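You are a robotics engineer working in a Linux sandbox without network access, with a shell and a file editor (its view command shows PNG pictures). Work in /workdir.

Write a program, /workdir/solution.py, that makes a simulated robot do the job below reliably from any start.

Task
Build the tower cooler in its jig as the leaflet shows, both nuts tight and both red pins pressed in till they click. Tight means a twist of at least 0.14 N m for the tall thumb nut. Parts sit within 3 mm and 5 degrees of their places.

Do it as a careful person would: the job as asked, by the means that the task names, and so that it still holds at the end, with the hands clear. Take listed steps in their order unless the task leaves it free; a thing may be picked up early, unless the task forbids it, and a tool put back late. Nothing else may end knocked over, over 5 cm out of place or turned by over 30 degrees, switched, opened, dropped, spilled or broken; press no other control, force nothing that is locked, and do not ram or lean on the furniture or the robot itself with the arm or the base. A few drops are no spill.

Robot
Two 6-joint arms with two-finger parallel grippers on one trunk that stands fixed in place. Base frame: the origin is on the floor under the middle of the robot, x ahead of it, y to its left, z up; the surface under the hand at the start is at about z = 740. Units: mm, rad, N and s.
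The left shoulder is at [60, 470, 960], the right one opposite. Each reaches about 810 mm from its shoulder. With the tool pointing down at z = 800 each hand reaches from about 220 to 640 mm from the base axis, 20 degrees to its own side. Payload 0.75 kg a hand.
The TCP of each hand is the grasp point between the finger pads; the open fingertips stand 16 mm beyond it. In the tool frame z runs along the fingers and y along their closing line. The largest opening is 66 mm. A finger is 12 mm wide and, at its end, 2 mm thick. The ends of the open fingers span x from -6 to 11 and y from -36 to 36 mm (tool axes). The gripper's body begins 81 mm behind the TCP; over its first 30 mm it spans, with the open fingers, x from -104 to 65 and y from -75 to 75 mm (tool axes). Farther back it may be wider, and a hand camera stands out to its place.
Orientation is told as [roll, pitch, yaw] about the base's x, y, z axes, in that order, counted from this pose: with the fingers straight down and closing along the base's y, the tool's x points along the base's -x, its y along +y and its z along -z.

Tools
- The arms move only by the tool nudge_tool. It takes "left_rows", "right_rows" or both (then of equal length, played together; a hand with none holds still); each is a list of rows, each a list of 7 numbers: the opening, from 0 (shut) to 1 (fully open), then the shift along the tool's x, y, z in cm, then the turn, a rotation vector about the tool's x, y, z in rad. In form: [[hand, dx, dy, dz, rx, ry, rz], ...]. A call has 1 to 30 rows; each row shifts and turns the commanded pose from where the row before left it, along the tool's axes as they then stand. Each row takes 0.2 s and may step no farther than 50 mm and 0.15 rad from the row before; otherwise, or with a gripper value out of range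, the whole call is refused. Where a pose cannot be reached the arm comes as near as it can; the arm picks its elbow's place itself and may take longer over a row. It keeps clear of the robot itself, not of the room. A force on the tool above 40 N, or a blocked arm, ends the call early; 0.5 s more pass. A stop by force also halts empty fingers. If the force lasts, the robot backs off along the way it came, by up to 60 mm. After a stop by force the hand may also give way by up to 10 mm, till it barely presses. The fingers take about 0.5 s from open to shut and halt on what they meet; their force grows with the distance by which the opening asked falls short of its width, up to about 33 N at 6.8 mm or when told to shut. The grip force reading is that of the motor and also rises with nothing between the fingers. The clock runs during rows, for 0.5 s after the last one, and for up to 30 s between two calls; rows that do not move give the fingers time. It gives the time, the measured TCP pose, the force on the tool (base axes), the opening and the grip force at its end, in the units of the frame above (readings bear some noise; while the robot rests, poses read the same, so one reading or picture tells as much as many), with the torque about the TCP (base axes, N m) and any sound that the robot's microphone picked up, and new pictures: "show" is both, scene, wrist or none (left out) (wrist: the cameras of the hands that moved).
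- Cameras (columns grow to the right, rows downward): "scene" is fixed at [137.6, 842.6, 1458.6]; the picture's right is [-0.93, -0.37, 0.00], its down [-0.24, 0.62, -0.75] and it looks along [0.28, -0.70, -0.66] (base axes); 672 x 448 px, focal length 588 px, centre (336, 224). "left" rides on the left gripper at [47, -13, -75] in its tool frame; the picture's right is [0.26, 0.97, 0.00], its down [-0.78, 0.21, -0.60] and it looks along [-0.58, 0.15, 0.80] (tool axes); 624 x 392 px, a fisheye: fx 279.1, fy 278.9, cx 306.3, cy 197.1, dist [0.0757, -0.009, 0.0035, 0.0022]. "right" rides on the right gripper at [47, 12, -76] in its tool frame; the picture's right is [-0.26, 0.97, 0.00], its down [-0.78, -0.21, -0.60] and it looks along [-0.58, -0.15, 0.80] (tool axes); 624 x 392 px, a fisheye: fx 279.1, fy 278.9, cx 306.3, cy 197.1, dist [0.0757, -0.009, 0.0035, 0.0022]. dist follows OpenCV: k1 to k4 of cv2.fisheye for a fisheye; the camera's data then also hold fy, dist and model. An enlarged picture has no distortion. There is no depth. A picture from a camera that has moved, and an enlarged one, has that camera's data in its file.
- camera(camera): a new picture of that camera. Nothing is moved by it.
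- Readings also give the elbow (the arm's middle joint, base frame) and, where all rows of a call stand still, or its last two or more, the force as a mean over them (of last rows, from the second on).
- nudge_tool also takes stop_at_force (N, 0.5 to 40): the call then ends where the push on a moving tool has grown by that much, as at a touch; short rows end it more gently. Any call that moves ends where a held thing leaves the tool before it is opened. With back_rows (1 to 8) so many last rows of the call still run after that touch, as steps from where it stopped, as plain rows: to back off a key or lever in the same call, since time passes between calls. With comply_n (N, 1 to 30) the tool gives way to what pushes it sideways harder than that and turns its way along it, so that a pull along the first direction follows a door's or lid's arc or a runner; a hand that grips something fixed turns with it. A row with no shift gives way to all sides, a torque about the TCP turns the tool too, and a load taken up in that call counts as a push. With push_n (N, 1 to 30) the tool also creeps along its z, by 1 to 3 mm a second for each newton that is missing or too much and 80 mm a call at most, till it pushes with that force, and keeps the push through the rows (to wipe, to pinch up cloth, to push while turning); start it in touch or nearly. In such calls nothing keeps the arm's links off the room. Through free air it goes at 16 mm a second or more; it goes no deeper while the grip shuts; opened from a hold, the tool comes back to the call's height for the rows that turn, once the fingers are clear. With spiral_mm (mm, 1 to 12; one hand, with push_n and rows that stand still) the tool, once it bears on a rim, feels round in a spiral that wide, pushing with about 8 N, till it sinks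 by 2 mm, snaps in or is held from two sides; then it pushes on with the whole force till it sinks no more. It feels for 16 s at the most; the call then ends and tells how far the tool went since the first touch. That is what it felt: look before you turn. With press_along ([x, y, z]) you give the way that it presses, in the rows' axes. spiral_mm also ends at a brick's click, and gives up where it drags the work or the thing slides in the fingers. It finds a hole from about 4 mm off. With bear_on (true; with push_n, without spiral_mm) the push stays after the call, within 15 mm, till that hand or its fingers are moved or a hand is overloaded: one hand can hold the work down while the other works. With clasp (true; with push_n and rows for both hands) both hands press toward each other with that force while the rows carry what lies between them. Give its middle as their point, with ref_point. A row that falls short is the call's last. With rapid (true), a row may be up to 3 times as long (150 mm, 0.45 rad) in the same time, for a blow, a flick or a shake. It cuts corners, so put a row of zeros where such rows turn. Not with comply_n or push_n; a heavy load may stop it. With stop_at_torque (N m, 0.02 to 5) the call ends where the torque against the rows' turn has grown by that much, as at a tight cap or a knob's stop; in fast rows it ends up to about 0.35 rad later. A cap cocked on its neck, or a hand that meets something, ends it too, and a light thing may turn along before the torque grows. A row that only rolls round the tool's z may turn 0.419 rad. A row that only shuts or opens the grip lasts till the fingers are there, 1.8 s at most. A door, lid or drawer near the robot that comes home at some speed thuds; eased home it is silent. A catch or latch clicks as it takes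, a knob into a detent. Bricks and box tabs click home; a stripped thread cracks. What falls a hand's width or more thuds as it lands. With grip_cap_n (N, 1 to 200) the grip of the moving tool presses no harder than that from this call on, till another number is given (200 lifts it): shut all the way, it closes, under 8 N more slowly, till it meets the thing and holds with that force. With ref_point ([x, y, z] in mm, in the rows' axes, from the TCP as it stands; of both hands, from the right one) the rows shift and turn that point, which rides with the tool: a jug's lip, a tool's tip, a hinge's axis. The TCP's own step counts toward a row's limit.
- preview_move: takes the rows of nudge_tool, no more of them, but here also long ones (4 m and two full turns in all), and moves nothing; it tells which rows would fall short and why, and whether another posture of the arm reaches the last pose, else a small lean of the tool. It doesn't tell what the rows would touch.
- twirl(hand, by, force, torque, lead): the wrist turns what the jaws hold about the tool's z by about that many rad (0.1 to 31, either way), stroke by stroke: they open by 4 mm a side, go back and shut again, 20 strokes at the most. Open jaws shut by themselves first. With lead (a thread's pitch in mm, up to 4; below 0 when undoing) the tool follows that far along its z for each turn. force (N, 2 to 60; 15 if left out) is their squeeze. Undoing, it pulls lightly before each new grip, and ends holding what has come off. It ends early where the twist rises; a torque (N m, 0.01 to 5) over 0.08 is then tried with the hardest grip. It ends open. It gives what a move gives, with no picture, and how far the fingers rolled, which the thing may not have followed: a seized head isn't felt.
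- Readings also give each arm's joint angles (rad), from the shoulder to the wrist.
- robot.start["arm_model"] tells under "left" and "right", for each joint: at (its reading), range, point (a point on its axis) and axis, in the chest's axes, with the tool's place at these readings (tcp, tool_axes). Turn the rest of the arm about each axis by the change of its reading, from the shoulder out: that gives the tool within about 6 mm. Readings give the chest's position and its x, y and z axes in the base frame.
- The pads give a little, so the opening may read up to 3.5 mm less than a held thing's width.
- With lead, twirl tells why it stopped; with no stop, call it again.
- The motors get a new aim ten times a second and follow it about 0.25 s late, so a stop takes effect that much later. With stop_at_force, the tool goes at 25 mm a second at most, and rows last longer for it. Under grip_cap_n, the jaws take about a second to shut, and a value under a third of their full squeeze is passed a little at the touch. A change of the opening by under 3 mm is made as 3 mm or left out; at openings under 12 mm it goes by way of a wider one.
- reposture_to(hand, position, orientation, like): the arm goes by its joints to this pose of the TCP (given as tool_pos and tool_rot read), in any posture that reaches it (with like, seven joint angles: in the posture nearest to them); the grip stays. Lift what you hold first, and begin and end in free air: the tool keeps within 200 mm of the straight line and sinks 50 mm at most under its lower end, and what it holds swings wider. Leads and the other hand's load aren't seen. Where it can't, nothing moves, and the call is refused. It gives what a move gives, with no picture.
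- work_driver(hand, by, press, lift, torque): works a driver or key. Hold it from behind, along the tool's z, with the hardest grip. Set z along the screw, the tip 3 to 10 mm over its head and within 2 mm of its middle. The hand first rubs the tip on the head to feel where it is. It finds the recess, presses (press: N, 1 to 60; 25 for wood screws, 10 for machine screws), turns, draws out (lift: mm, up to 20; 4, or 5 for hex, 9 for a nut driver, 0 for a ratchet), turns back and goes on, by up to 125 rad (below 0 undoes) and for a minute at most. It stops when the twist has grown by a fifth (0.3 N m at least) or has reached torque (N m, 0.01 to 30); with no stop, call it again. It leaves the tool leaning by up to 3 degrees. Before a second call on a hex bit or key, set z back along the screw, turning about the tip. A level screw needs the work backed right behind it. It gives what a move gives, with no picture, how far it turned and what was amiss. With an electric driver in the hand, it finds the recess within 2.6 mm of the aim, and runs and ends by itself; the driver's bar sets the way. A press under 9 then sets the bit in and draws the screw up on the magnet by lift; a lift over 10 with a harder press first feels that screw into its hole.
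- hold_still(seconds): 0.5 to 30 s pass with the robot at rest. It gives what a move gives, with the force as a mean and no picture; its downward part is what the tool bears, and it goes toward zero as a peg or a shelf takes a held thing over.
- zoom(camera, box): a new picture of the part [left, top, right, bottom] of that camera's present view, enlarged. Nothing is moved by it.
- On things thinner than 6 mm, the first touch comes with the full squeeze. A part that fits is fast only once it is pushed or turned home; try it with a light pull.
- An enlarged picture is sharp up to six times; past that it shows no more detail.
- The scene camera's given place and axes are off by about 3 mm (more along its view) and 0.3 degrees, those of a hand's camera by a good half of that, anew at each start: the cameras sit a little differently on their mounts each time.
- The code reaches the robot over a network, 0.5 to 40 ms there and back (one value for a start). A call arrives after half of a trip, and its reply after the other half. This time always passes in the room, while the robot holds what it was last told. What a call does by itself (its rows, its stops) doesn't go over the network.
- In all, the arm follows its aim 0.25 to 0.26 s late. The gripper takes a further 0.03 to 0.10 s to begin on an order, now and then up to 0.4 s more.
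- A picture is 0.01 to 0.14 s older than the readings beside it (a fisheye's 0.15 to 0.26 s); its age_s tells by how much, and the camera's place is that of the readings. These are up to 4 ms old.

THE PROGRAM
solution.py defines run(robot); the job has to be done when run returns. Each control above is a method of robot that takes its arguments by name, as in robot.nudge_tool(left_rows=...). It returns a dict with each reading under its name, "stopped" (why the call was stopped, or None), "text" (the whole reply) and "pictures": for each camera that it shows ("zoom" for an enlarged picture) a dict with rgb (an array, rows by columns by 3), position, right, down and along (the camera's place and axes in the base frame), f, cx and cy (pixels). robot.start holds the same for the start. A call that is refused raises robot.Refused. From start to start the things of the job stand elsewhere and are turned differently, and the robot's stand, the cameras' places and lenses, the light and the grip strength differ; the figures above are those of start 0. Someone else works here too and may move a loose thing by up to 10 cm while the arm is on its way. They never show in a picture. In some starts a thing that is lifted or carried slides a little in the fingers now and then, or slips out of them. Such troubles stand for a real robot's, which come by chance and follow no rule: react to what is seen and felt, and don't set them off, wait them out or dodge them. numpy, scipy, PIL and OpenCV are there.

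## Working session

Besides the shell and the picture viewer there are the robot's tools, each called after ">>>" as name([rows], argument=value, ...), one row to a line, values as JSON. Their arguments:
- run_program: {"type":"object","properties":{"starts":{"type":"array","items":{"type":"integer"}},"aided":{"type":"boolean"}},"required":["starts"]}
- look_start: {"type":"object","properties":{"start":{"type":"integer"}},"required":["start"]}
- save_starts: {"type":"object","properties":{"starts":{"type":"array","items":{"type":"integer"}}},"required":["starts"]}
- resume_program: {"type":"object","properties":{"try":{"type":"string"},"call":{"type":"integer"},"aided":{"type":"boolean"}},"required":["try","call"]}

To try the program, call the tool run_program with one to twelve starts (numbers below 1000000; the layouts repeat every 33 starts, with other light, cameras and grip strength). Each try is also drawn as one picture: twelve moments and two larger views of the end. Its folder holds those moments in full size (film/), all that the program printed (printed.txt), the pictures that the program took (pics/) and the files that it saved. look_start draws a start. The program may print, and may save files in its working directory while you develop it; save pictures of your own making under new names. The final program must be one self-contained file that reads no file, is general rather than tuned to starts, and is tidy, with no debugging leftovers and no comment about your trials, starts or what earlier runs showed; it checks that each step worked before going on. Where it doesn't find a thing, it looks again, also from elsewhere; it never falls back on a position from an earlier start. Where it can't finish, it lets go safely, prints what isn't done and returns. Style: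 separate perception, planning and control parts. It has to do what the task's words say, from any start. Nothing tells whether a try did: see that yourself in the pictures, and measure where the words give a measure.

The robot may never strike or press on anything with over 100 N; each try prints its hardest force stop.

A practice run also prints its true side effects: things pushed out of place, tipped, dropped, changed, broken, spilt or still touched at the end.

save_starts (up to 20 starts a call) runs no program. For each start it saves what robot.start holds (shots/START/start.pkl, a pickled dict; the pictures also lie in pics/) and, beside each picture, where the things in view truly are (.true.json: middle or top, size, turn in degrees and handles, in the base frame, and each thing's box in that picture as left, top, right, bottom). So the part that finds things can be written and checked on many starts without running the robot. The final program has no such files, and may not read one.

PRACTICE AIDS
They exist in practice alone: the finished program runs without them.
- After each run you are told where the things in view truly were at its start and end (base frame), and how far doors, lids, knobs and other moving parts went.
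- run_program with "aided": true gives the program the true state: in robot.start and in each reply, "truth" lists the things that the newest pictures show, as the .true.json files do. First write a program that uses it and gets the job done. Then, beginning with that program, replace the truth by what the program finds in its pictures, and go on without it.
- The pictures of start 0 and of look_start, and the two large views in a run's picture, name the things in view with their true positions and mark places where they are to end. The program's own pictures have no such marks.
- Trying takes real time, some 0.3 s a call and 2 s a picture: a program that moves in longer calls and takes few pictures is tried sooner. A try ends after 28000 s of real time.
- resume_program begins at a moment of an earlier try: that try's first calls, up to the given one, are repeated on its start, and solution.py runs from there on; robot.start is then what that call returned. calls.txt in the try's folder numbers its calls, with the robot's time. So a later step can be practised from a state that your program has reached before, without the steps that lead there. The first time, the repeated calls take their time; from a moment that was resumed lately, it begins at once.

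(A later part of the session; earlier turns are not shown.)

```bash
cd /workdir; cat src/f_plan.py
```

```text
# =====================================================================================
# Planning: room, viewpoints, routes and grips
# =====================================================================================

class Mishap(Exception):
    """A step went otherwise than planned; it may work when tried again."""


TRUNK = Shape().box((0, 181), 600, (TABLE, 845)).box((0, 140), (380, 560), (845, 960)).box((0, 140), (-560, -380), (845, 960)).done(50)
HAND_CLOUD = palm_shape().add(FINGERS[0], shift(y=FULL_OPENING / 2)).add(FINGERS[1], shift(y=-FULL_OPENING / 2)).done(16).cloud


def lean_of(T):
    return np.arccos(np.clip(-T[..., 2, 2], -1, 1))


class Room:
    """The space that the things leave free as they stand now, above the given floor."""

    def __init__(self, world, apart=(), floor=TABLE, spare=2.0, more=()):
        self.clouds = [carry(thing.where(), thing.shape.cloud) for thing in world.things
                       if thing not in apart and not isinstance(thing.parent, Hand)] + list(more)
        self.lows, self.highs = (np.reshape([limit(cloud, 0) for cloud in self.clouds], (-1, 3)) for limit in (np.min, np.max))
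        self.floor, self.spare = floor, spare

    def distance(self, shape, W, limit, floor_spare=0.0):
        corners = carry(W, shape.corners)
        low, high = corners.min(0), corners.max(0)
        least = min(limit, low[2] - self.floor + floor_spare)
        for index in np.flatnonzero((self.lows < high + limit).all(1) & (self.highs > low - limit).all(1)):
            cloud = self.clouds[index]
            cloud = cloud[((cloud > low - limit) & (cloud < high + limit)).all(1)]
            if len(cloud) and least > -3:
                least = min(least, shape.distance(carry(inv(W), cloud), max(least, 0.1)))
        return least

    def clearance(self, chain, q, opening, limit=8.0, load=None):
        """The room round the arm; the farther a link is from the fingers, the more it needs."""
        forearm, T, _, _ = chain.links(q)
        bodies = [(shape, T @ U, 0.0, 3.0) for shape, U in fingers_at(opening)]
        bodies += [(PALM, T, self.spare, 0.0), (FOREARM, forearm, 10.0, 0.0)]
        limit = TRUNK.distance(carry(chain.pose(q - chain.offset.value), HAND_CLOUD), limit + 2) - 2
        if load is not None:
            bodies.append((load.shape, T @ load.T, 0.0, 0.0))
            limit = TRUNK.distance(carry(T @ load.T, load.shape.corners), limit)
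        for shape, W, spare, floor_spare in bodies:
            limit = min(limit, self.distance(shape, W, limit + spare, floor_spare) - spare)
            if limit < -2:
                break
        return limit


def steepness(way):
    """The cost of looking at something from this way, when a view from straight above is best."""
    return (np.arccos(min(way[2], 1)) / 0.4) ** 2


def viewpoint(room, hand, point, distance, unlike=(), dislike=steepness):
    """Joint angles at which the camera looks at the point from a way that is liked, otherwise than from the given tool poses."""
    chain, eye, slant = hand.chain, hand.mount.T[:3, 3], rad(14)
    back = np.arctan2(*(chain.shoulder - point)[1::-1])
    ways = [(0.0, 0.0)] + list(itertools.product(rad([14, 27, 40, 52]), back + rad([0, 45, -45, 100, -100, 180])))
    turns = np.array([rot_z(side) @ rot_y(tilt) @ rot_z(roll) @ POINTING_DOWN @ rot_y(slant)
                      for tilt, side in ways for roll in rad(24) * np.arange(15)])
    poses = np.array([pose(R, point - R @ (eye + distance * rot_y(-slant)[:, 2])) for R in turns])
    angles, rays = chain.joints(poses), turns @ rot_y(-slant)[:, 2]
    cost = chain.strain(poses) + np.repeat([dislike(-ray) for ray in rays[::15]], 15)
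    cost += 0.4 * np.abs(angles - hand.joints()).max(1)
    for T in unlike:
        cost += 3 * np.exp(np.einsum("ijk,jk->i", turns, T[:3, :3]) - 3)
        cost += 2 * np.exp(-(np.linalg.norm(rays - T[:3, :3] @ rot_y(-slant)[:, 2], axis=1) / 0.25) ** 2)
    for index in np.argsort(cost)[:60]:
        if np.isfinite(cost[index]) and room.clearance(chain, angles[index], FULL_OPENING, 25) > 20:
            return angles[index]
    return None


def between(chain, a, b, pitch=12.0):
    """Joint angles from a to b, b included, in small steps of the tool."""
    travel = norm(chain.pose(a)[:3, 3] - chain.pose(b)[:3, 3]) + 150 * np.abs(b - a).max()
    return list(np.linspace(a, b, int(travel / pitch) + 2)[1:])


def straight(chain, A, B, pitch=5.0):
    """Joint angles along the tool's straight line from A to B, B included."""
    change = gap(A, B)
    count = int((norm(change[:3]) + 150 * norm(change[3:])) / pitch) + 1
    return list(chain.joints(np.array([A @ step(change * t) for t in np.arange(1, count + 1) / count]), 602))


def route(room, hand, start, end, opening):
    """The lowest way between two postures that keeps clear of everything."""
    chain = hand.chain
    A, B = chain.pose(start), chain.pose(end)
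    if norm(A[:3, 3] - B[:3, 3]) < 1 and np.abs(start - end).max() < 0.01:
        return [end]
    roomy = 14.0
    ends = [room.clearance(chain, q, opening, roomy, hand.load) for q in (start, end)]

    def free(path, widening):
        tools = np.array([chain.pose(q)[:3, 3] for q in [start] + path])
        run = np.cumsum(np.linalg.norm(np.diff(tools, axis=0), axis=1) + 60 * np.abs(np.diff([start] + path, axis=0)).max(1))
        need = np.minimum(roomy, np.minimum(ends[0] + widening * run, ends[1] + widening * (run[-1] - run)) - 1.5)
        need = np.maximum(need, min(*ends, 3.5) - 1.5)
        order = np.argsort(np.arange(len(path)) * 0.618 % 1)
        return all(room.clearance(chain, path[i], opening, max(need[i], 0) + 0.5, hand.load) >= need[i] for i in order)

    def rise(T, level, backwards):
        way = -T[:3, 2] if backwards else UP
        return shift(*(way * max(level - T[2, 3], 0) / max(way[2], 0.5))) @ T

    lowest = min(A[2, 3], B[2, 3])
    levels = lowest + np.array([0, 25, 55, 90, 130, 175, 230, 300])
    for widening, level, backwards in itertools.product((0.08, 0.02, -0.03), levels, (False, True)):
        up, down = (straight(chain, T, rise(T, level, backwards), 10) for T in (A, B))
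        path = up + between(chain, up[-1], down[-1]) + down[-2::-1] + [end]
        if free(path, widening):
            return path
    raise Mishap(f"no free way for the {hand.name} hand")


class Holds:
    """What it costs one hand to hold a kind of part at each of some poses, by each of its grips.

    The tool has to get to the given heights over the pose and `back` behind it. Reach is
    weighed at once; room is checked only for the holds that come into question.
    Grips that are given have been taken already, and make do with less room."""

    def __init__(self, room, hand, kind, poses, heights, back, gap_mm, lean_weight, grips=None):
        self.room, self.hand, self.heights, self.back, self.gap = room, hand, heights, back, gap_mm
        self.grips, self.need = (kind.grips, 0.8) if grips is None else (grips, -0.7)
        self.parts = np.array(poses)[:, None] @ kind.twins
        self.tools = self.parts[:, None] @ np.array([grip.T for grip in self.grips])[:, None]
        lean = lean_of(self.tools)
        self.cost = np.where(lean < rad(80), lean_weight * lean ** 2, np.inf)
        for cost, tools in zip(self.cost, self.tools):
            able = np.isfinite(cost)
            cost[able] += np.max([hand.chain.strain(T) for T in self.stations(tools[able])], axis=0)
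        for T in hand.shunned:
            near = np.linalg.norm(self.tools[..., :3, 3] - T[:3, 3], axis=-1) < 70
            self.cost += 6 * near * np.exp(4 * (np.einsum("...jk,jk", self.tools[..., :3, :3], T[:3, :3]) - 3))
        self.checked = np.zeros(self.cost.shape, bool)

    def stations(self, T):
        return [shift(z=h) @ T for h in self.heights] + ([T @ shift(z=-self.back)] if self.back else [])

    def best(self):
        """The least cost for each pose and grip."""
        return self.cost.min(2)

    def cheapest(self, extra=0.0):
        """The index of the best hold, with an extra cost for each pose; None if there is none."""
        while True:
            costs = self.best() + np.reshape(extra, (-1, 1))
            place, grip = np.unravel_index(costs.argmin(), costs.shape)
            if not np.isfinite(costs.min()):
                return None
            if self.confirm(place, grip):
                return self.choice(place, grip)

    def choice(self, place, grip):
        return place, grip, int(self.cost[place, grip].argmin())

    def confirm(self, place, grip):
        """Whether the best twin's cost already counts its room; if not, it does from now on."""
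        index, chain = self.choice(place, grip), self.hand.chain
        if self.checked[index]:
            return True
        room, width = 5.0, self.grips[grip].width
        tool, wide = self.tools[index], min(width + 2 * self.gap, FULL_OPENING)
        on_the_way = [(tool @ shift(z=-back), wide) for back in np.arange(14, self.back, 14)]
        for T, opening in [*itertools.product(self.stations(tool), (wide, width - 2)), *on_the_way]:
            room = min(room, self.room.clearance(chain, chain.joints(T), opening, room)) if room > self.need else room
        self.cost[index] += ((5 - room) / 2.5) ** 2 if room > self.need else np.inf
        self.checked[index] = True
        return False


class Transfer:
    """One hand's move of a part from one of the `take` poses to one of the `put` poses, in one grip."""

    def __init__(self, take, put):
        self.take, self.put, self.hand = take, put, take.hand
        self.liking = np.array([grip.cost for grip in take.grips])

    def costs(self):
        """The cost for each pair of poses and each grip."""
        return self.take.best()[:, None] + self.put.best()[None] + self.liking

    def confirm(self, source, target, grip):
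        return self.take.confirm(source, grip) and self.put.confirm(target, grip)

    def plan(self, source, target, grip, cost):
        index, part, chosen = self.take.choice(source, grip), self.take.parts[source, 0], self.take.grips[grip]
        return Move(self.hand, Grip(inv(part) @ self.take.tools[index], chosen.width, chosen.cost), self.put.parts[target, 0], cost)


class Move:
    """Which hand takes a part in which grip, and where it puts it."""

    def __init__(self, hand, grip, target, cost):
        self.hand, self.grip, self.target, self.cost = hand, grip, target, cost


def cheapest(*stages):
    """The first move of the best chain, or None. A stage holds each hand's transfer, and ends where the next begins."""
    while True:
        costs, onward = [np.array([transfer.costs() for transfer in stage]) for stage in stages], [np.zeros(1)]
        for cost in costs[::-1]:
            onward.insert(0, (cost.min((0, 3)) + onward[0]).min(1))
        if not np.isfinite(onward[0][0]):
            return None
        source, chain = 0, []
        for stage, cost, rest in zip(stages, costs, onward[1:]):
            total = cost[:, source] + rest[:, None]
            which, target, grip = np.unravel_index(total.argmin(), total.shape)
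            chain.append((stage[which], source, target, grip))
            source = target
        if all(transfer.confirm(*index) for transfer, *index in chain):
            return chain[0][0].plan(*chain[0][1:], float(onward[0][0]))


class Planner:
    """Chooses how to get a part to its seat."""

    BACK_OFF, PICK_GAP, RELEASE_GAP = 55.0, 5.0, 3.0

    def __init__(self, world, table):
        self.world, self.table = world, table

    def taking(self, room, hand, kind, poses, lift=30.0):
        return Holds(room, hand, kind, poses, (0, lift), self.BACK_OFF, self.PICK_GAP, 2.0)

    def seating(self, room, hand, seat, target, grips=None):
        heights = seat.short, (seat.short + seat.entry) / 2, seat.entry + 25
        return Holds(room, hand, seat.kind, [target], heights, 0, self.RELEASE_GAP, 4.0, grips)

    def laying(self, room, hand, kind, poses, grips=None):
        return Holds(room, hand, kind, poses, (0, 30), 0, self.PICK_GAP, 2.0, grips)

    def free_spots(self, room, kind, near):
        """Yield points on the table that may have room for the kind, the nearest and roomiest first."""
        table, taken = self.table, np.ones(self.table.SIZE, np.uint8)
        for cloud in room.clouds:
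            taken[table.cells(cloud)] = 0
        free = cv2.distanceTransform(cv2.erode(taken, np.ones((3, 3))), cv2.DIST_L2, 5) * table.CELL + table.CELL
        free = np.minimum(free, table.inland - 10)
        cost = np.linalg.norm(table.points[..., :2] - near[:2], axis=2) + 3 * np.maximum(kind.shape.radius + 30 - free, 0)
        cost[free < kind.shape.radius / 2 + 12] = np.inf
        while np.isfinite(cost.min()):
            spot = table.points[np.unravel_index(cost.argmin(), cost.shape)]
            cost[np.linalg.norm(table.points - spot, axis=2) < 45] = np.inf
            yield spot

    def resting_poses(self, room, thing, near):
        """Where the thing could wait: a pipe in the rack, other parts at free spots, turned every way."""
        kind, poses = thing.kind, []
        if kind is PIPE:
            slots = [self.world.all(RACK)[0].T @ shift(x, 0, 4.5) for x in RACK_PLACES]
            others = [pipe.where()[:3, 3] for pipe in self.world.all(PIPE) if pipe is not thing]
            return [W for W in slots if all(norm(other - W[:3, 3]) > 15 for other in others)]
        rests = kind.rests[:2 if kind is NUT or thing.where()[2, 2] < -0.7 else 1]
        rests = rests + [UPRIGHT] * (kind is PIN and isinstance(thing.parent, Hand))
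        for spot, rest in ((spot, rest) for spot in self.free_spots(room, kind, near) for rest in rests):
            middle = carry(rest, kind.shape.middle) * (1, 1, 0)
            yaws = rad(np.arange(0, 360 / (len(kind.twins) if rest[2, 2] > 0.99 else 1), 22.5))
            turned = [pose(rot_z(yaw), spot - rot_z(yaw) @ middle) @ rest for yaw in yaws]
            poses += [W for W in turned if room.distance(kind.shape, W, 9, 20) > 8 and self.table.carries(carry(W, kind.shape.corners))]
            if len(poses) > 80:
                break
        return poses

    def rescue(self, thing, seat, earlier):
        """If the thing can be taken now, but not once the earlier seats are filled, a move to where it can be."""
        world = self.world
        tower = [carry(world.all(JIG)[0].T @ other.home, other.kind.shape.cloud) for other in earlier]
        later = Room(world, [other for other in world.things if other.kind in PARTS], more=tower)
        if any(self.taking(later, hand, thing.kind, [thing.where()]).cheapest() for hand in world.hands):
            return None
        return self.moves(thing, seat, tower)[1]()

    def huddle(self, thing, shove):
        """The thing and, with `shove`, the loose parts that lie against it, which the fingers may push aside."""
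        cloud = carry(thing.where(), thing.shape.cloud)
        return [thing] + [other for other in self.world.things if shove and other.parent is None and other.kind in PARTS
                          and other.shape.distance(carry(inv(other.T), cloud), 12) < 12]

    def drag(self, thing, shove):
        """For a thing that no grip reaches: a hand, its pose with the fingertips on the thing, and a shift along the table."""
        world, W, apart = self.world, thing.where(), self.huddle(thing, shove)
        room, best = Room(world, apart, floor=TABLE - 5), (np.inf, None)
        for hand in world.hands:
            home = np.arctan2(*(hand.chain.shoulder - thing.middle())[1::-1])
            pulls = []
            for way in home + rad(np.arange(-90, 91, 15)):
                ray = (rot_z(way)[:, 0] * length for length in range(10, 161, 10))
                pulls += list(itertools.takewhile(lambda pull: room.distance(thing.shape, shift(*pull) @ W, 4) > 2, ray))[2:]
            if not pulls:
                continue
            holds = self.taking(Room(world, apart), hand, thing.kind, [shift(*pull) @ W for pull in pulls])
            effort = np.linalg.norm(pulls, axis=1) / 30
            left = 20 + np.linalg.norm(thing.middle() + pulls - hand.chain.shoulder, axis=1) / 10
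            hold = holds.cheapest(effort)
            for cost, pull in [(holds.cost[hold], pulls[hold[0]])] if hold else [(left.min(), pulls[left.argmin()])]:
                T = best_poke(Room(world, apart), hand, thing.top_spots(), (30 * UP, 0 * UP, pull / 2, pull), 52)[1]
                if T is not None and cost < best[0]:
                    best = cost, (hand, T, pull)
        return best[1]

    def moves(self, thing, seat, tower=(), shove=False):
        """The best direct move of the thing to its seat, and a function for the best first move of a relay.

        `tower` holds the clouds of what will have been built between the relay's two moves."""
        world, kind = self.world, thing.kind
        room, later = Room(world, [thing]), Room(world, [thing], more=tower)
        about = Room(world, self.huddle(thing, shove))
        takes = [self.taking(about, hand, kind, [thing.where()], 45.0 if thing.parent else 30.0) for hand in world.hands]
        seats = [self.seating(later, hand, seat, world.all(JIG)[0].T @ seat.T) for hand in world.hands]

        def by_relay():
            reaching = [take.hand for take in takes if np.isfinite(take.cost).any()]
            near = np.array([310.0, 0]) if len(reaching) != 1 else np.array([310.0, -40.0 * reaching[0].chain.side])
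            poses = self.resting_poses(room, thing, near)
            if not poses:
                return None
            lays = [self.laying(room, hand, kind, poses) for hand in world.hands]
            retakes = [self.taking(later, hand, kind, poses) for hand in world.hands]
            first, second, last = (list(map(Transfer, *ends)) for ends in ((takes, lays), (retakes, lays), (retakes, seats)))
            return cheapest(first, last) or cheapest(first, second, last)

        return cheapest(list(map(Transfer, takes, seats))), by_relay

    def choose(self, things, seat, shove=False):
        """One of the things, its next move (None if no grip reaches it), and whether that leads straight to the seat."""
        options = [(thing, *self.moves(thing, seat, shove=shove)) for thing in things]
        options.sort(key=lambda option: option[1].cost if option[1] else np.inf)
        first, direct, _ = options[0]
        if direct is None or direct.cost > 9:
            for thing, _, by_relay in options:
                move = by_relay()
                if move and (direct is None or move.cost + 3 < direct.cost):
                    return thing, move, False
        return (first, direct, True) if direct or shove else self.choose(things, seat, True)


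def rolls_about(room, chain, axis, need):
    """The longest run of free tool poses that roll about the axis with the closing line nearly level."""
    tools = axis @ ROLLS
    angles, best = chain.joints(tools), []
    able = np.isfinite(chain.strain(tools)) & (np.abs(tools[:, 2, 1]) < np.sin(rad(10)))
    free = [ok and room.clearance(chain, q, NUT_HEAD + 5, 4) > need for ok, q in zip(able, angles)]
    for first in np.flatnonzero(free):
        run, after = [first], (first + 1) % len(ROLLS)
        while len(run) < 34 and free[after] and (angles[after, 5] - angles[run[-1], 5]) * chain.side > 0:
            run, after = run + [after], (after + 1) % len(ROLLS)
        best = max(best, run, key=len)
    return tools[best]


def best_stroke(world, nut, foot):
    """The hand and the tool's poses for a long roll that turns the nut, with as little lean as reach allows.

    A deep grip well within reach is tried first, then ever tighter ones."""
    room, best = Room(world, [nut], spare=-1.5), (0.0, None, None)
    for height, reach, need, enough in ((25.5, 580, 2, 11), (29.5, 587, 2, 4), (29.5, 587, 1, 3), (30, 593, 1, 3), (31, 597, -0.5, 0)):
        for hand, side in itertools.product(world.hands, rad(np.arange(0, 360, 6))):
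            axes = np.array([pose(rot_z(side) @ rot_y(lean) @ POINTING_DOWN, foot + height * UP) for lean in rad(np.arange(40))])
            axes = axes @ shift(z=4 - FINGER_TIP)
            within = np.flatnonzero(hand.chain.span(axes) < reach)
            if len(within) and (within[0] or not side):
                tools = rolls_about(room, hand.chain, axes[within[0]], need)
                merit = min(len(tools) - 1, 24) * (1 - 1.5 * lean_of(axes[within[0]]) ** 2 - 0.003 * within[0])
                if merit > best[0]:
                    best = merit, hand, tools
        if best[0] > enough:
            break
    debug("stroke", height, reach, need, best[0])
    return best[1:]


def best_poke(room, hand, points, shifts, most_lean):
    """The cost and the tool's pose with which the fingertips' lowest edge best bears on one of the points, with room for the shifts."""
    ways = itertools.product(rad(np.arange(0, most_lean + 1, 4)), rad(np.arange(0, 360, 15)), rad(np.arange(0, 360, 45)))
    turns = np.array([pose(rot_z(side) @ rot_y(lean) @ POINTING_DOWN @ rot_z(roll)) for lean, side, roll in ways])
    edges = np.c_[-np.tanh(turns[:, 2, :2] / 0.12) * (4.5, POKING_OPENING / 2 + 1), np.full(len(turns), FINGER_TIP)]
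    turns[:, :3, 3] = -np.einsum("ijk,ik->ij", turns[:, :3, :3], edges)
    tools = np.concatenate([shift(*point) @ turns for point in points])
    cost = 6 * lean_of(tools) ** 2 + 12 * tools[:, 2, 1] ** 2 + np.max([hand.chain.strain(shift(*by) @ tools) for by in shifts], axis=0)
    for index in np.argsort(cost)[:min(600, np.isfinite(cost).sum())]:
        if all(room.clearance(hand.chain, hand.chain.joints(shift(*by) @ tools[index]), POKING_OPENING, 4) > 3 for by in shifts[::-1]):
            return cost[index], tools[index]
    return np.inf, None
```

```bash
cd /workdir; cat src/i_handle.py src/j_fasten.py
```

```text
# =====================================================================================
# Control: taking, moving and seating parts
# =====================================================================================

class Misplaced(Mishap):
    """A thing is not where it was thought to be."""

    def __init__(self, thing):
        super().__init__(f"the {thing.kind} is not where it was")
        self.thing = thing


class Handler:
    def __init__(self, scout, planner, tower):
        self.scout, self.planner, self.tower, self.world, self.jig = scout, planner, tower, scout.world, tower.jig

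    def see_closely(self, arm, thing):
        """Measure a thing anew from where the hand is."""
        world, view = self.world, arm.look(thing.middle(), max(thing.shape.radius + 22, 60 * (thing.parent is self.jig)))
        if thing.parent is self.jig:
            self.tower.see(view, thing)
        elif thing.parent:
            world.observe(view, thing.parent)
        before = thing.where()
        kind, fit = thing.kind, world.match(view, thing) if thing.parent else match_lying(world, view, thing)
        if thing.parent is None and kind.round and Finder(world, view).reconsider(thing, fit):
            raise Mishap(f"the {kind} lies otherwise than it seemed")
        if fit.score >= 0.35:
            world.accept(view, thing, fit)
        debug("pick fit", thing.kind, round(fit.score, 2), fit.samples, show(gap(before, thing.where())))
        debug_view(world, view, "pick")
        if fit.score < 0.35 and thing not in self.tower.parts.values():
            raise Misplaced(thing)
        if kind in PLATES:
            sort_plates(world, [Finder(world, view)])
            if thing.kind is not kind:
                raise Mishap(f"what looked like the {kind} is the {thing.kind}")

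    def rise_clear(self, arm, least=20):
        """Go straight up till the hand and its load are free of all things."""
        room, chain, T = Room(self.world, floor=TABLE - 20), arm.chain, arm.chain.pose(arm.planned())
        rise = next((height for height in range(least, 130, 5) if room.clearance(
            chain, chain.joints(shift(z=height) @ T), arm.hand.width, 8, arm.hand.load) > 7), least + 40)
        arm.line(shift(z=rise) @ T, 60)

    def pick(self, arm, thing, grip):
        world, hand, chain = self.world, arm.hand, arm.chain
        room, T = Room(world, [thing]), thing.where() @ grip.T
        before = chain.joints(T @ shift(z=-Planner.BACK_OFF))
        gap_mm = next((g for g in (8, 6.5) if room.clearance(chain, chain.joints(T), grip.width + 2 * g) > 3), Planner.PICK_GAP)
        opening = min(grip.width + 2 * gap_mm, FULL_OPENING)
        wide_view = grip.width < 20 and thing.parent is None and room.clearance(chain, before, FULL_OPENING) > 7
        arm.opening = FULL_OPENING if wide_view else opening
        arm.travel(Room(world), before)
        self.see_closely(arm, thing)
        T, arm.opening = thing.where() @ grip.T, opening
        hand.shunned.append(T)
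        arm.line(T @ shift(z=-28))
        free = min(arm.ease(T @ shift(z=-20)), 4)
        for back in (12, 5, 0, 0, 0, 0):
            if arm.ease(T @ shift(z=-back)) > free + 4.5 or not back and norm((hand.where() - T)[:2, 3]) < 1.5:
                break
        if gap(T, hand.where())[2] < -7:
            arm.line(T @ shift(z=-Planner.BACK_OFF))
            raise Mishap(f"the hand met something on its way to the {thing.kind}")
        hand.shunned.pop()
        slid = gap(T, hand.where()) * (1, 0, 1, 0, 1, 0)
        arm.set_opening(0)
        debug("gripped", hand.width, arm.reply[arm.name + "_grasp_force"], show(gap(T, hand.where())))
        if not -min(5, grip.width / 3) < hand.width - grip.width < 3:
            arm.set_opening(max(opening, hand.width + 8))
            arm.line(T @ shift(z=-Planner.BACK_OFF))
            raise Misplaced(thing)
        thing.T = inv(grip.T @ step(slid))
        world.put(thing, thing.T, play_in_grip(thing, (1.5, 0.8, 1.5), (1.5, 3, 2)), hand)
        self.rise_clear(arm)

    def hold_for(self, holds):
        """The best of the part's poses for the grip that it is held in, or None."""
        index = holds.cheapest()
        return index and holds.parts[index[0], index[2]]

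    def release(self, arm):
        arm.set_opening(arm.hand.width + 2 * Planner.RELEASE_GAP + 2)

    def lay_down(self, arm, thing, poses):
        """Put the held part on the table or into the rack, at the best of these poses."""
        world, hand = self.world, arm.hand
        see_load(world, arm.look(thing.middle(), thing.shape.radius + 20), thing)
        W = self.hold_for(self.planner.laying(Room(world), hand, thing.kind, poses, [Grip(inv(thing.T), hand.width, 0)]))
        if W is None:
            raise Mishap(f"the {thing.kind} cannot be put down as it is held")
        arm.travel(Room(world), arm.chain.joints(shift(z=45 if thing.kind is PIPE else 25) @ W @ inv(thing.T)), 1)
        rack = world.all(RACK)[0]
        slot = inv(rack.T) @ W
        if thing.kind is PIPE:
            world.observe(arm.look(rack.middle(), 90), rack)
            W = rack.T @ slot
        T = W @ inv(thing.T)
        free = [arm.ease(shift(z=height) @ T) for height in ((40, 35, 28, 21, 14) if thing.kind is PIPE else (15,))][0]
        for height in (7, 1, -3, -6):
            if arm.ease(shift(z=height) @ T, height > 0) > free + 2:
                break
        W = shift(*(thing.where() - W)[:2, 3]) @ W
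        self.release(arm)
        world.put(thing, *((slot, 4 * PIPE_IN_SLOT, rack) if thing.kind is PIPE else (W, on_table(W, 2, 3))))
        arm.line(shift(z=30) @ hand.where(), 80, rest=1)

    def touch(self, hand, thing, T):
        """Bring the nearly shut fingertips down on the thing; T is the tool's pose as the thing is thought to lie."""
        arm, on_thing = self.scout.call(hand), inv(thing.where()) @ T
        arm.opening = 30.0
        arm.travel(Room(self.world), arm.chain.joints(shift(z=30) @ T))
        self.see_closely(arm, thing)
        T, arm.opening = pose(T[:3, :3], (thing.where() @ on_thing)[:3, 3]), POKING_OPENING
        free = np.median([arm.ease(shift(z=height) @ T, height < 14) for height in (20, 14, 9, 5)])
        for height in (2, -1, -4, -7):
            if arm.ease(shift(z=height) @ T, height > 0) > free + 2.5:
                break
        return arm, T

    def drag(self, thing):
        """Draw a thing that no grip reaches nearer, with the fingertips on its top."""
        plan = self.planner.drag(thing, False) or self.planner.drag(thing, True)
        if plan is None:
            raise Stuck(f"the {thing.kind} is out of reach")
        hand, T, pull = plan
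        debug("DRAG", thing.kind, thing.middle(), hand.name, pull, np.degrees(lean_of(T)))
        arm, _ = self.touch(hand, thing, T)
        start = hand.where()
        arm.wipe(pull, 4)
        debug("wiped", (hand.where() - start)[:3, 3], arm.force())
        self.world.put(thing, shift(*(hand.where() - start)[:2, 3]) @ thing.T, on_table(thing.T, 5, 10))
        arm.line(shift(z=35) @ hand.where(), 60)
        self.scout.find_again(thing)

    def poke(self, seat, pushes):
        """Push the seat's part down with the fingertips, harder each time, till it clicks."""
        thing, room = self.tower.parts[seat], Room(self.world, [self.tower.parts[seat]])
        pokes = [(*best_poke(room, hand, thing.top_spots()[:1], (30 * UP, -4 * UP), 36), hand) for hand in self.world.hands]
        _, T, hand = min(pokes, key=lambda poke: poke[0] + 0.3 * self.scout.arm_of(poke[2]).parked)
        if T is None:
            raise Mishap(f"the {thing.kind} cannot be pushed down")
        debug("poke", hand.name, np.degrees(lean_of(T)))
        arm, T = self.touch(hand, thing, T)
        for push in pushes:
            if not arm.clicks:
                T[2, 3] = hand.where()[2, 3]
                arm.press([T] * 3, [-push * UP] * 3)
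                debug("pushed", push, hand.where()[:3, 3] - thing.top_spots()[0], arm.force(), arm.clicks)
        arm.line(shift(z=35) @ T, 60)
        arm.set_opening(30)

    def line_up(self, arm, thing, seat):
        """Bring the held part over its seat and measure both; gives the twin of the seat's pose that it faces."""
        world, hand, chain = self.world, arm.hand, arm.chain
        W = self.hold_for(self.planner.seating(Room(world), hand, seat, self.jig.T @ seat.T, [Grip(inv(thing.T), hand.width, 0)]))
        if W is None:
            hand.shunned += [self.jig.T @ seat.T @ twin @ inv(thing.T) for twin in thing.kind.twins if not thing.kind.round]
            raise Mishap(f"the {thing.kind} cannot be seated as it is held")
        target = inv(self.jig.T) @ W
        T = self.jig.T @ shift(seat.aside, 0, seat.entry + 28) @ target @ inv(thing.T)
        if thing.kind in PLATES:
            beside = shift(*(-40 * unit(T[:3, 0] * (1, 1, 0)))) @ T
            T = beside if np.isfinite(chain.strain(beside)) else T
        arm.travel(Room(world), chain.joints(T))
        self.measure(arm, thing, seat)
        return target

    def measure(self, arm, thing, seat):
        """Measure the held part and the tower in one picture; gives how far the seat's mouth is off its place."""
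        seat_middle = carry(self.jig.T @ seat.T, (0, 0, seat.entry / 2))
        view = arm.look((thing.middle() + seat_middle) / 2, max(thing.shape.radius + 15, 60))
        see_load(self.world, view, thing)
        self.tower.see(view)
        bias = self.tower.bias(view, seat)
        debug_view(self.world, view, "over")
        return bias

    def insert(self, arm, thing, seat, target, wider):
        """Lower the held part into its seat till it meets something or may be let go; gives whether it is in."""
        def tool(height, x=0.0, y=0.0, yaw=0.0):
            return self.jig.T @ shift(x, y, height) @ target @ pose(rot_z(yaw)) @ inv(thing.T)

        def offset():
            found = (inv(self.jig.T) @ thing.where() - target)[:3, 3]
            debug("  at", found, np.degrees(gap(self.jig.T @ target, thing.where())[3:]), arm.force(), arm.hand.width)
            return found

        def rub(height, size, push):
            turn = np.linspace(0, 4 * np.pi, 13)
            ways = np.c_[np.cos(turn), np.sin(turn), rad(0.5) * np.sin(1.5 * turn)] * size * np.abs(np.sin(turn / 4))[:, None] ** 0.5
            arm.press([tool(height, *way) for way in ways], [np.r_[0.2 * way[:2], -push] for way in ways])
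            debug("rubbed", size)

        chain, room = arm.chain, Room(self.world)
        lowest = next((h for h in np.arange(0, seat.short, 2.0)
                       if room.clearance(chain, chain.joints(tool(h)), arm.hand.width + 8, 3) > 1.5), seat.short)
        arm.line(tool(seat.entry + 23), 80)
        free = [arm.ease(tool(seat.entry + 17)), arm.ease(tool(seat.entry + 12))]
        target = shift(*self.measure(arm, thing, seat)) @ target
        free.append(arm.ease(tool(seat.entry + 8)))
        for aim in seat.entry + np.array([5, 4, 3.2, 2.4, 1.6]):
            free.append(arm.ease(tool(aim)))
            now = offset()
            if norm(now[:2]) < 0.9 or now[2] < seat.entry + 1.2:
                break
        now, free, rubs, push = now[2], np.median(free), 0, 0.0
        while aim > -9 and now > lowest + (2.2 if push > 2.5 else 1 if lowest else -5):
            aim -= min(4.5 if now > seat.entry - 6 or now < 16 else 8, max(now - lowest, 3))
            push = arm.ease(tool(aim), push < 1.5) - free
            now = before = offset()[2]
            if push > 3 and now > lowest + 2.2 or now - aim > 12:
                if rubs < 2:
                    rubs += 1
                    rub(now, 1 + rubs + wider, 2 + rubs)
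                    now, push = offset()[2], arm.force()[2] - free
                    aim = now - max(push, 1.5)
                if now > before - 1 and rubs == 2:
                    break
        if not -3.5 < now - lowest < min(3.5, 0.55 * seat.entry):
            return False
        if thing.kind.round:
            self.measure(arm, thing, seat)
        return norm(offset()[:2]) < 4.5

    def seat_part(self, arm, thing, seat):
        target = self.line_up(arm, thing, seat)
        for wider in (0, 0.5, 1):
            if self.insert(arm, thing, seat, target, wider):
                self.release(arm)
                self.tower.enter(seat, thing, target)
                arm.line(shift(z=35) @ arm.hand.where(), 80, rest=1)
                return
            arm.line(self.jig.T @ shift(z=seat.entry + 30) @ target @ inv(thing.T), 60)
        arm.hand.shunned.append(self.jig.T @ target @ inv(thing.T))
        raise Mishap(f"the {thing.kind} would not go into its seat")

    def views_of(self, thing, aslant):
        """Yield views of a thing in the jig: from where the hand is, unless it is to be seen aslant, then from elsewhere."""
        def dislike(way):
            return ((np.arccos(min(way[2], 1)) - (aslant or rad(30))) / 0.25) ** 2 + 12 * self.world.hidden(thing, middle + 200 * way)

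        arm, other = sorted(self.scout.arms, key=lambda arm: arm.parked)
        middle, radius, earlier = thing.middle(), max(thing.shape.radius + 20, 70), [arm.hand.where()]
        seen = carry(inv(arm.hand.where() @ arm.hand.mount.T), middle)
        if not aslant and norm(seen) < min(260, 1.6 * seen[2]):
            yield arm.look(middle, radius)
        for hand in (arm.hand, arm.hand, other.hand, other.hand):
            view = self.scout.visit(hand, middle, 200, radius + 20, earlier, dislike)
            earlier.append(hand.where())
            if view:
                yield view

    def inspect(self, seat, height=0.0, aslant=0.0):
        """Whether the seat's part is this high over its home; to count as elsewhere, it has to show there twice."""
        tower, thing, sightings = self.tower, self.tower.parts[seat], []
        for view in self.views_of(thing, aslant):
            if tower.locate(view, seat, height):
                if tower.sits(seat, height) or any(norm(gap(T, thing.T)[:3]) < 3 for T in sightings):
                    return tower.sits(seat, height)
                sightings.append(thing.T)
        if not sightings:
            raise Misplaced(tower.parts.pop(seat))
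        thing.T = sightings[-1]
        return False


# =====================================================================================
# Control: turning the nuts and pressing the pins
# =====================================================================================

class Thread:
    """How far a nut still has to go, and the twists (N m) that it has shown.

    The pads of a leaning hand rub on a free nut too, so only what goes beyond that counts."""

    PITCH, BEARING, FREE_RUNNING = 1.0, 0.15, 0.07

    def __init__(self, to_go):
        self.to_go, self.running, self.bearing = to_go, [], []

    def rubbing(self, lean):
        return min(np.median(self.running[-40:]), 0.04 + 0.45 * np.sin(lean)) if len(self.running) > 2 else 0.35 * np.sin(lean)

    def is_tight(self):
        """Whether two sweeps have shown the 0.14 N m asked for; at first a good deal more is tried for."""
        return len(self.bearing) > 1 and sorted(self.bearing)[-2] >= np.interp(len(self.bearing), (2, 14, 50), (0.22, 0.17, 0.145))


def wring(arm, thread, T, span):
    """Turn a nut from T till it is tight or the fingers come off it: by long strokes till it bears,
    then by sweeps of a few degrees, in which the pads do not creep and the twist can be read."""
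    def squeeze_and_roll(opening, start, end, **options):
        if arm.hand.width < NUT_HEAD - 9:
            return 0.0
        stopped = arm.roll(opening, end, **options)["stopped"]
        debug("wrung", round(thread.to_go, 2), round(np.degrees(end - start)), round(arm.twist(), 3), arm.hand.width, arm.reply[arm.name + "_grasp_force"], arm.force(), bool(stopped))
        if stopped or arm.hand.width < NUT_HEAD - 9:
            return 0.11
        thread.to_go -= thread.PITCH * 0.95 * np.cos(lean) * (end - start) / (2 * np.pi)
        return (arm.twist() - thread.rubbing(lean)) * (1 + 0.6 * np.sin(lean))

    wide, lean, doubt, first = NUT_HEAD + 6, lean_of(T), len(thread.bearing[:2]), thread.to_go
    arm.poise(T)
    for dry in range(8):
        arm.roll(wide, (-1) ** dry * min(span / 2, rad(20)))
        if arm.centre(T) < 1.5 and dry > 1:
            break
    while not thread.is_tight() and arm.hand.width > NUT_HEAD - 9 and thread.to_go > min(first, 0) - 3 and len(thread.bearing) < 90:
        sweeps = len(thread.bearing)
        short = doubt and (span > rad(35) or sweeps % 3 == 2)
        start = rad((-12, 0, -6)[sweeps % 3]) if short else -span / 2
        arm.roll(wide, start)
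        arm.centre(T @ shift(z=1.5 * (sweeps > 12)))
        if short:
            twist = max(squeeze_and_roll(0.0, start + angle, start + angle + rad(4)) for angle in rad([0, 4, 8]))
        else:
            opening = NUT_HEAD - 4.5 if thread.to_go > first - 1 > 3 else 0.0
            twist = squeeze_and_roll(opening, start, span / 2, stop_at_torque=thread.BEARING * (1 + bool(doubt)) + thread.rubbing(lean))
        if doubt:
            doubt = 2 if twist > thread.FREE_RUNNING else doubt - 1
            thread.bearing = thread.bearing + [twist] if doubt or thread.to_go < 0.5 else []
        elif twist > 0.1 or arm.hand.width < NUT_HEAD - 3 or thread.to_go < -1.2:
            doubt = 1
        else:
            thread.running.append(arm.twist())
    arm.roll(wide, 0.0)
    debug("twists", round(thread.to_go, 2), round(thread.rubbing(lean), 2), np.round(thread.bearing, 2))


def turn_nut(handler, seat, thread):
    """Set the fingers round the nut, turn it till it feels tight, and take them off again."""
    world, jig, nut = handler.world, handler.jig, handler.tower.parts[seat]
    hand, tools = best_stroke(world, nut, (jig.T @ seat.home)[:3, 3])
    if hand is None:
        raise Stuck("there is no room to turn a nut")
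    span = rad(5) * (len(tools) - 1)
    middle, arm = inv(jig.T) @ tools[0] @ pose(rot_z(span / 2)), handler.scout.call(hand)
    debug("screw", hand.name, np.degrees(span), np.degrees(lean_of(middle)))
    arm.opening = NUT_HEAD + 6
    arm.travel(Room(world), arm.chain.joints(jig.T @ middle @ shift(z=-38)))
    for _ in range(6):
        handler.see_closely(arm, nut)
        T = jig.T @ shift(*np.clip((nut.T - nut.home)[:2, 3], -1, 1)) @ middle
        for back in (26, 18, 11, 6, 2, 0):
            arm.ease(T @ shift(z=-back), back < 18)
        wring(arm, thread, T, min(span, rad(120)))
        arm.line(T @ shift(z=-38), 60, rest=1)
        if thread.is_tight():
            return
    raise Mishap("the nut has not become tight")


def screw_down(handler, seat):
    """Tighten the nut that stands on its stud, and see from the side that it has come down."""
    nut = handler.tower.parts[seat]
    nut.thread = nut.thread or Thread(seat.travel)
    for allowed in (1.3, 2.5, 4.0):
        turn_nut(handler, seat, nut.thread)
        handler.inspect(seat, aslant=rad(48))
        debug("nut height", handler.tower.height(seat))
        if handler.tower.height(seat) < allowed:
            return
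        nut.thread.to_go, nut.thread.bearing = handler.tower.height(seat), []
    raise Mishap("the nut has not come down")


def press_home(handler, seat):
    """Press the pin that stands in its hole till it clicks, and see that it is down."""
    if not any(arm.clicks for arm in handler.scout.arms):
        handler.poke(seat, (8, 14, 20, 25, 29, 33))
    if not any(arm.clicks for arm in handler.scout.arms):
        raise Mishap("the pin has not clicked")
    if not handler.inspect(seat) and handler.tower.height(seat) > 4.5:
        raise Mishap("the pin has not gone down")
```

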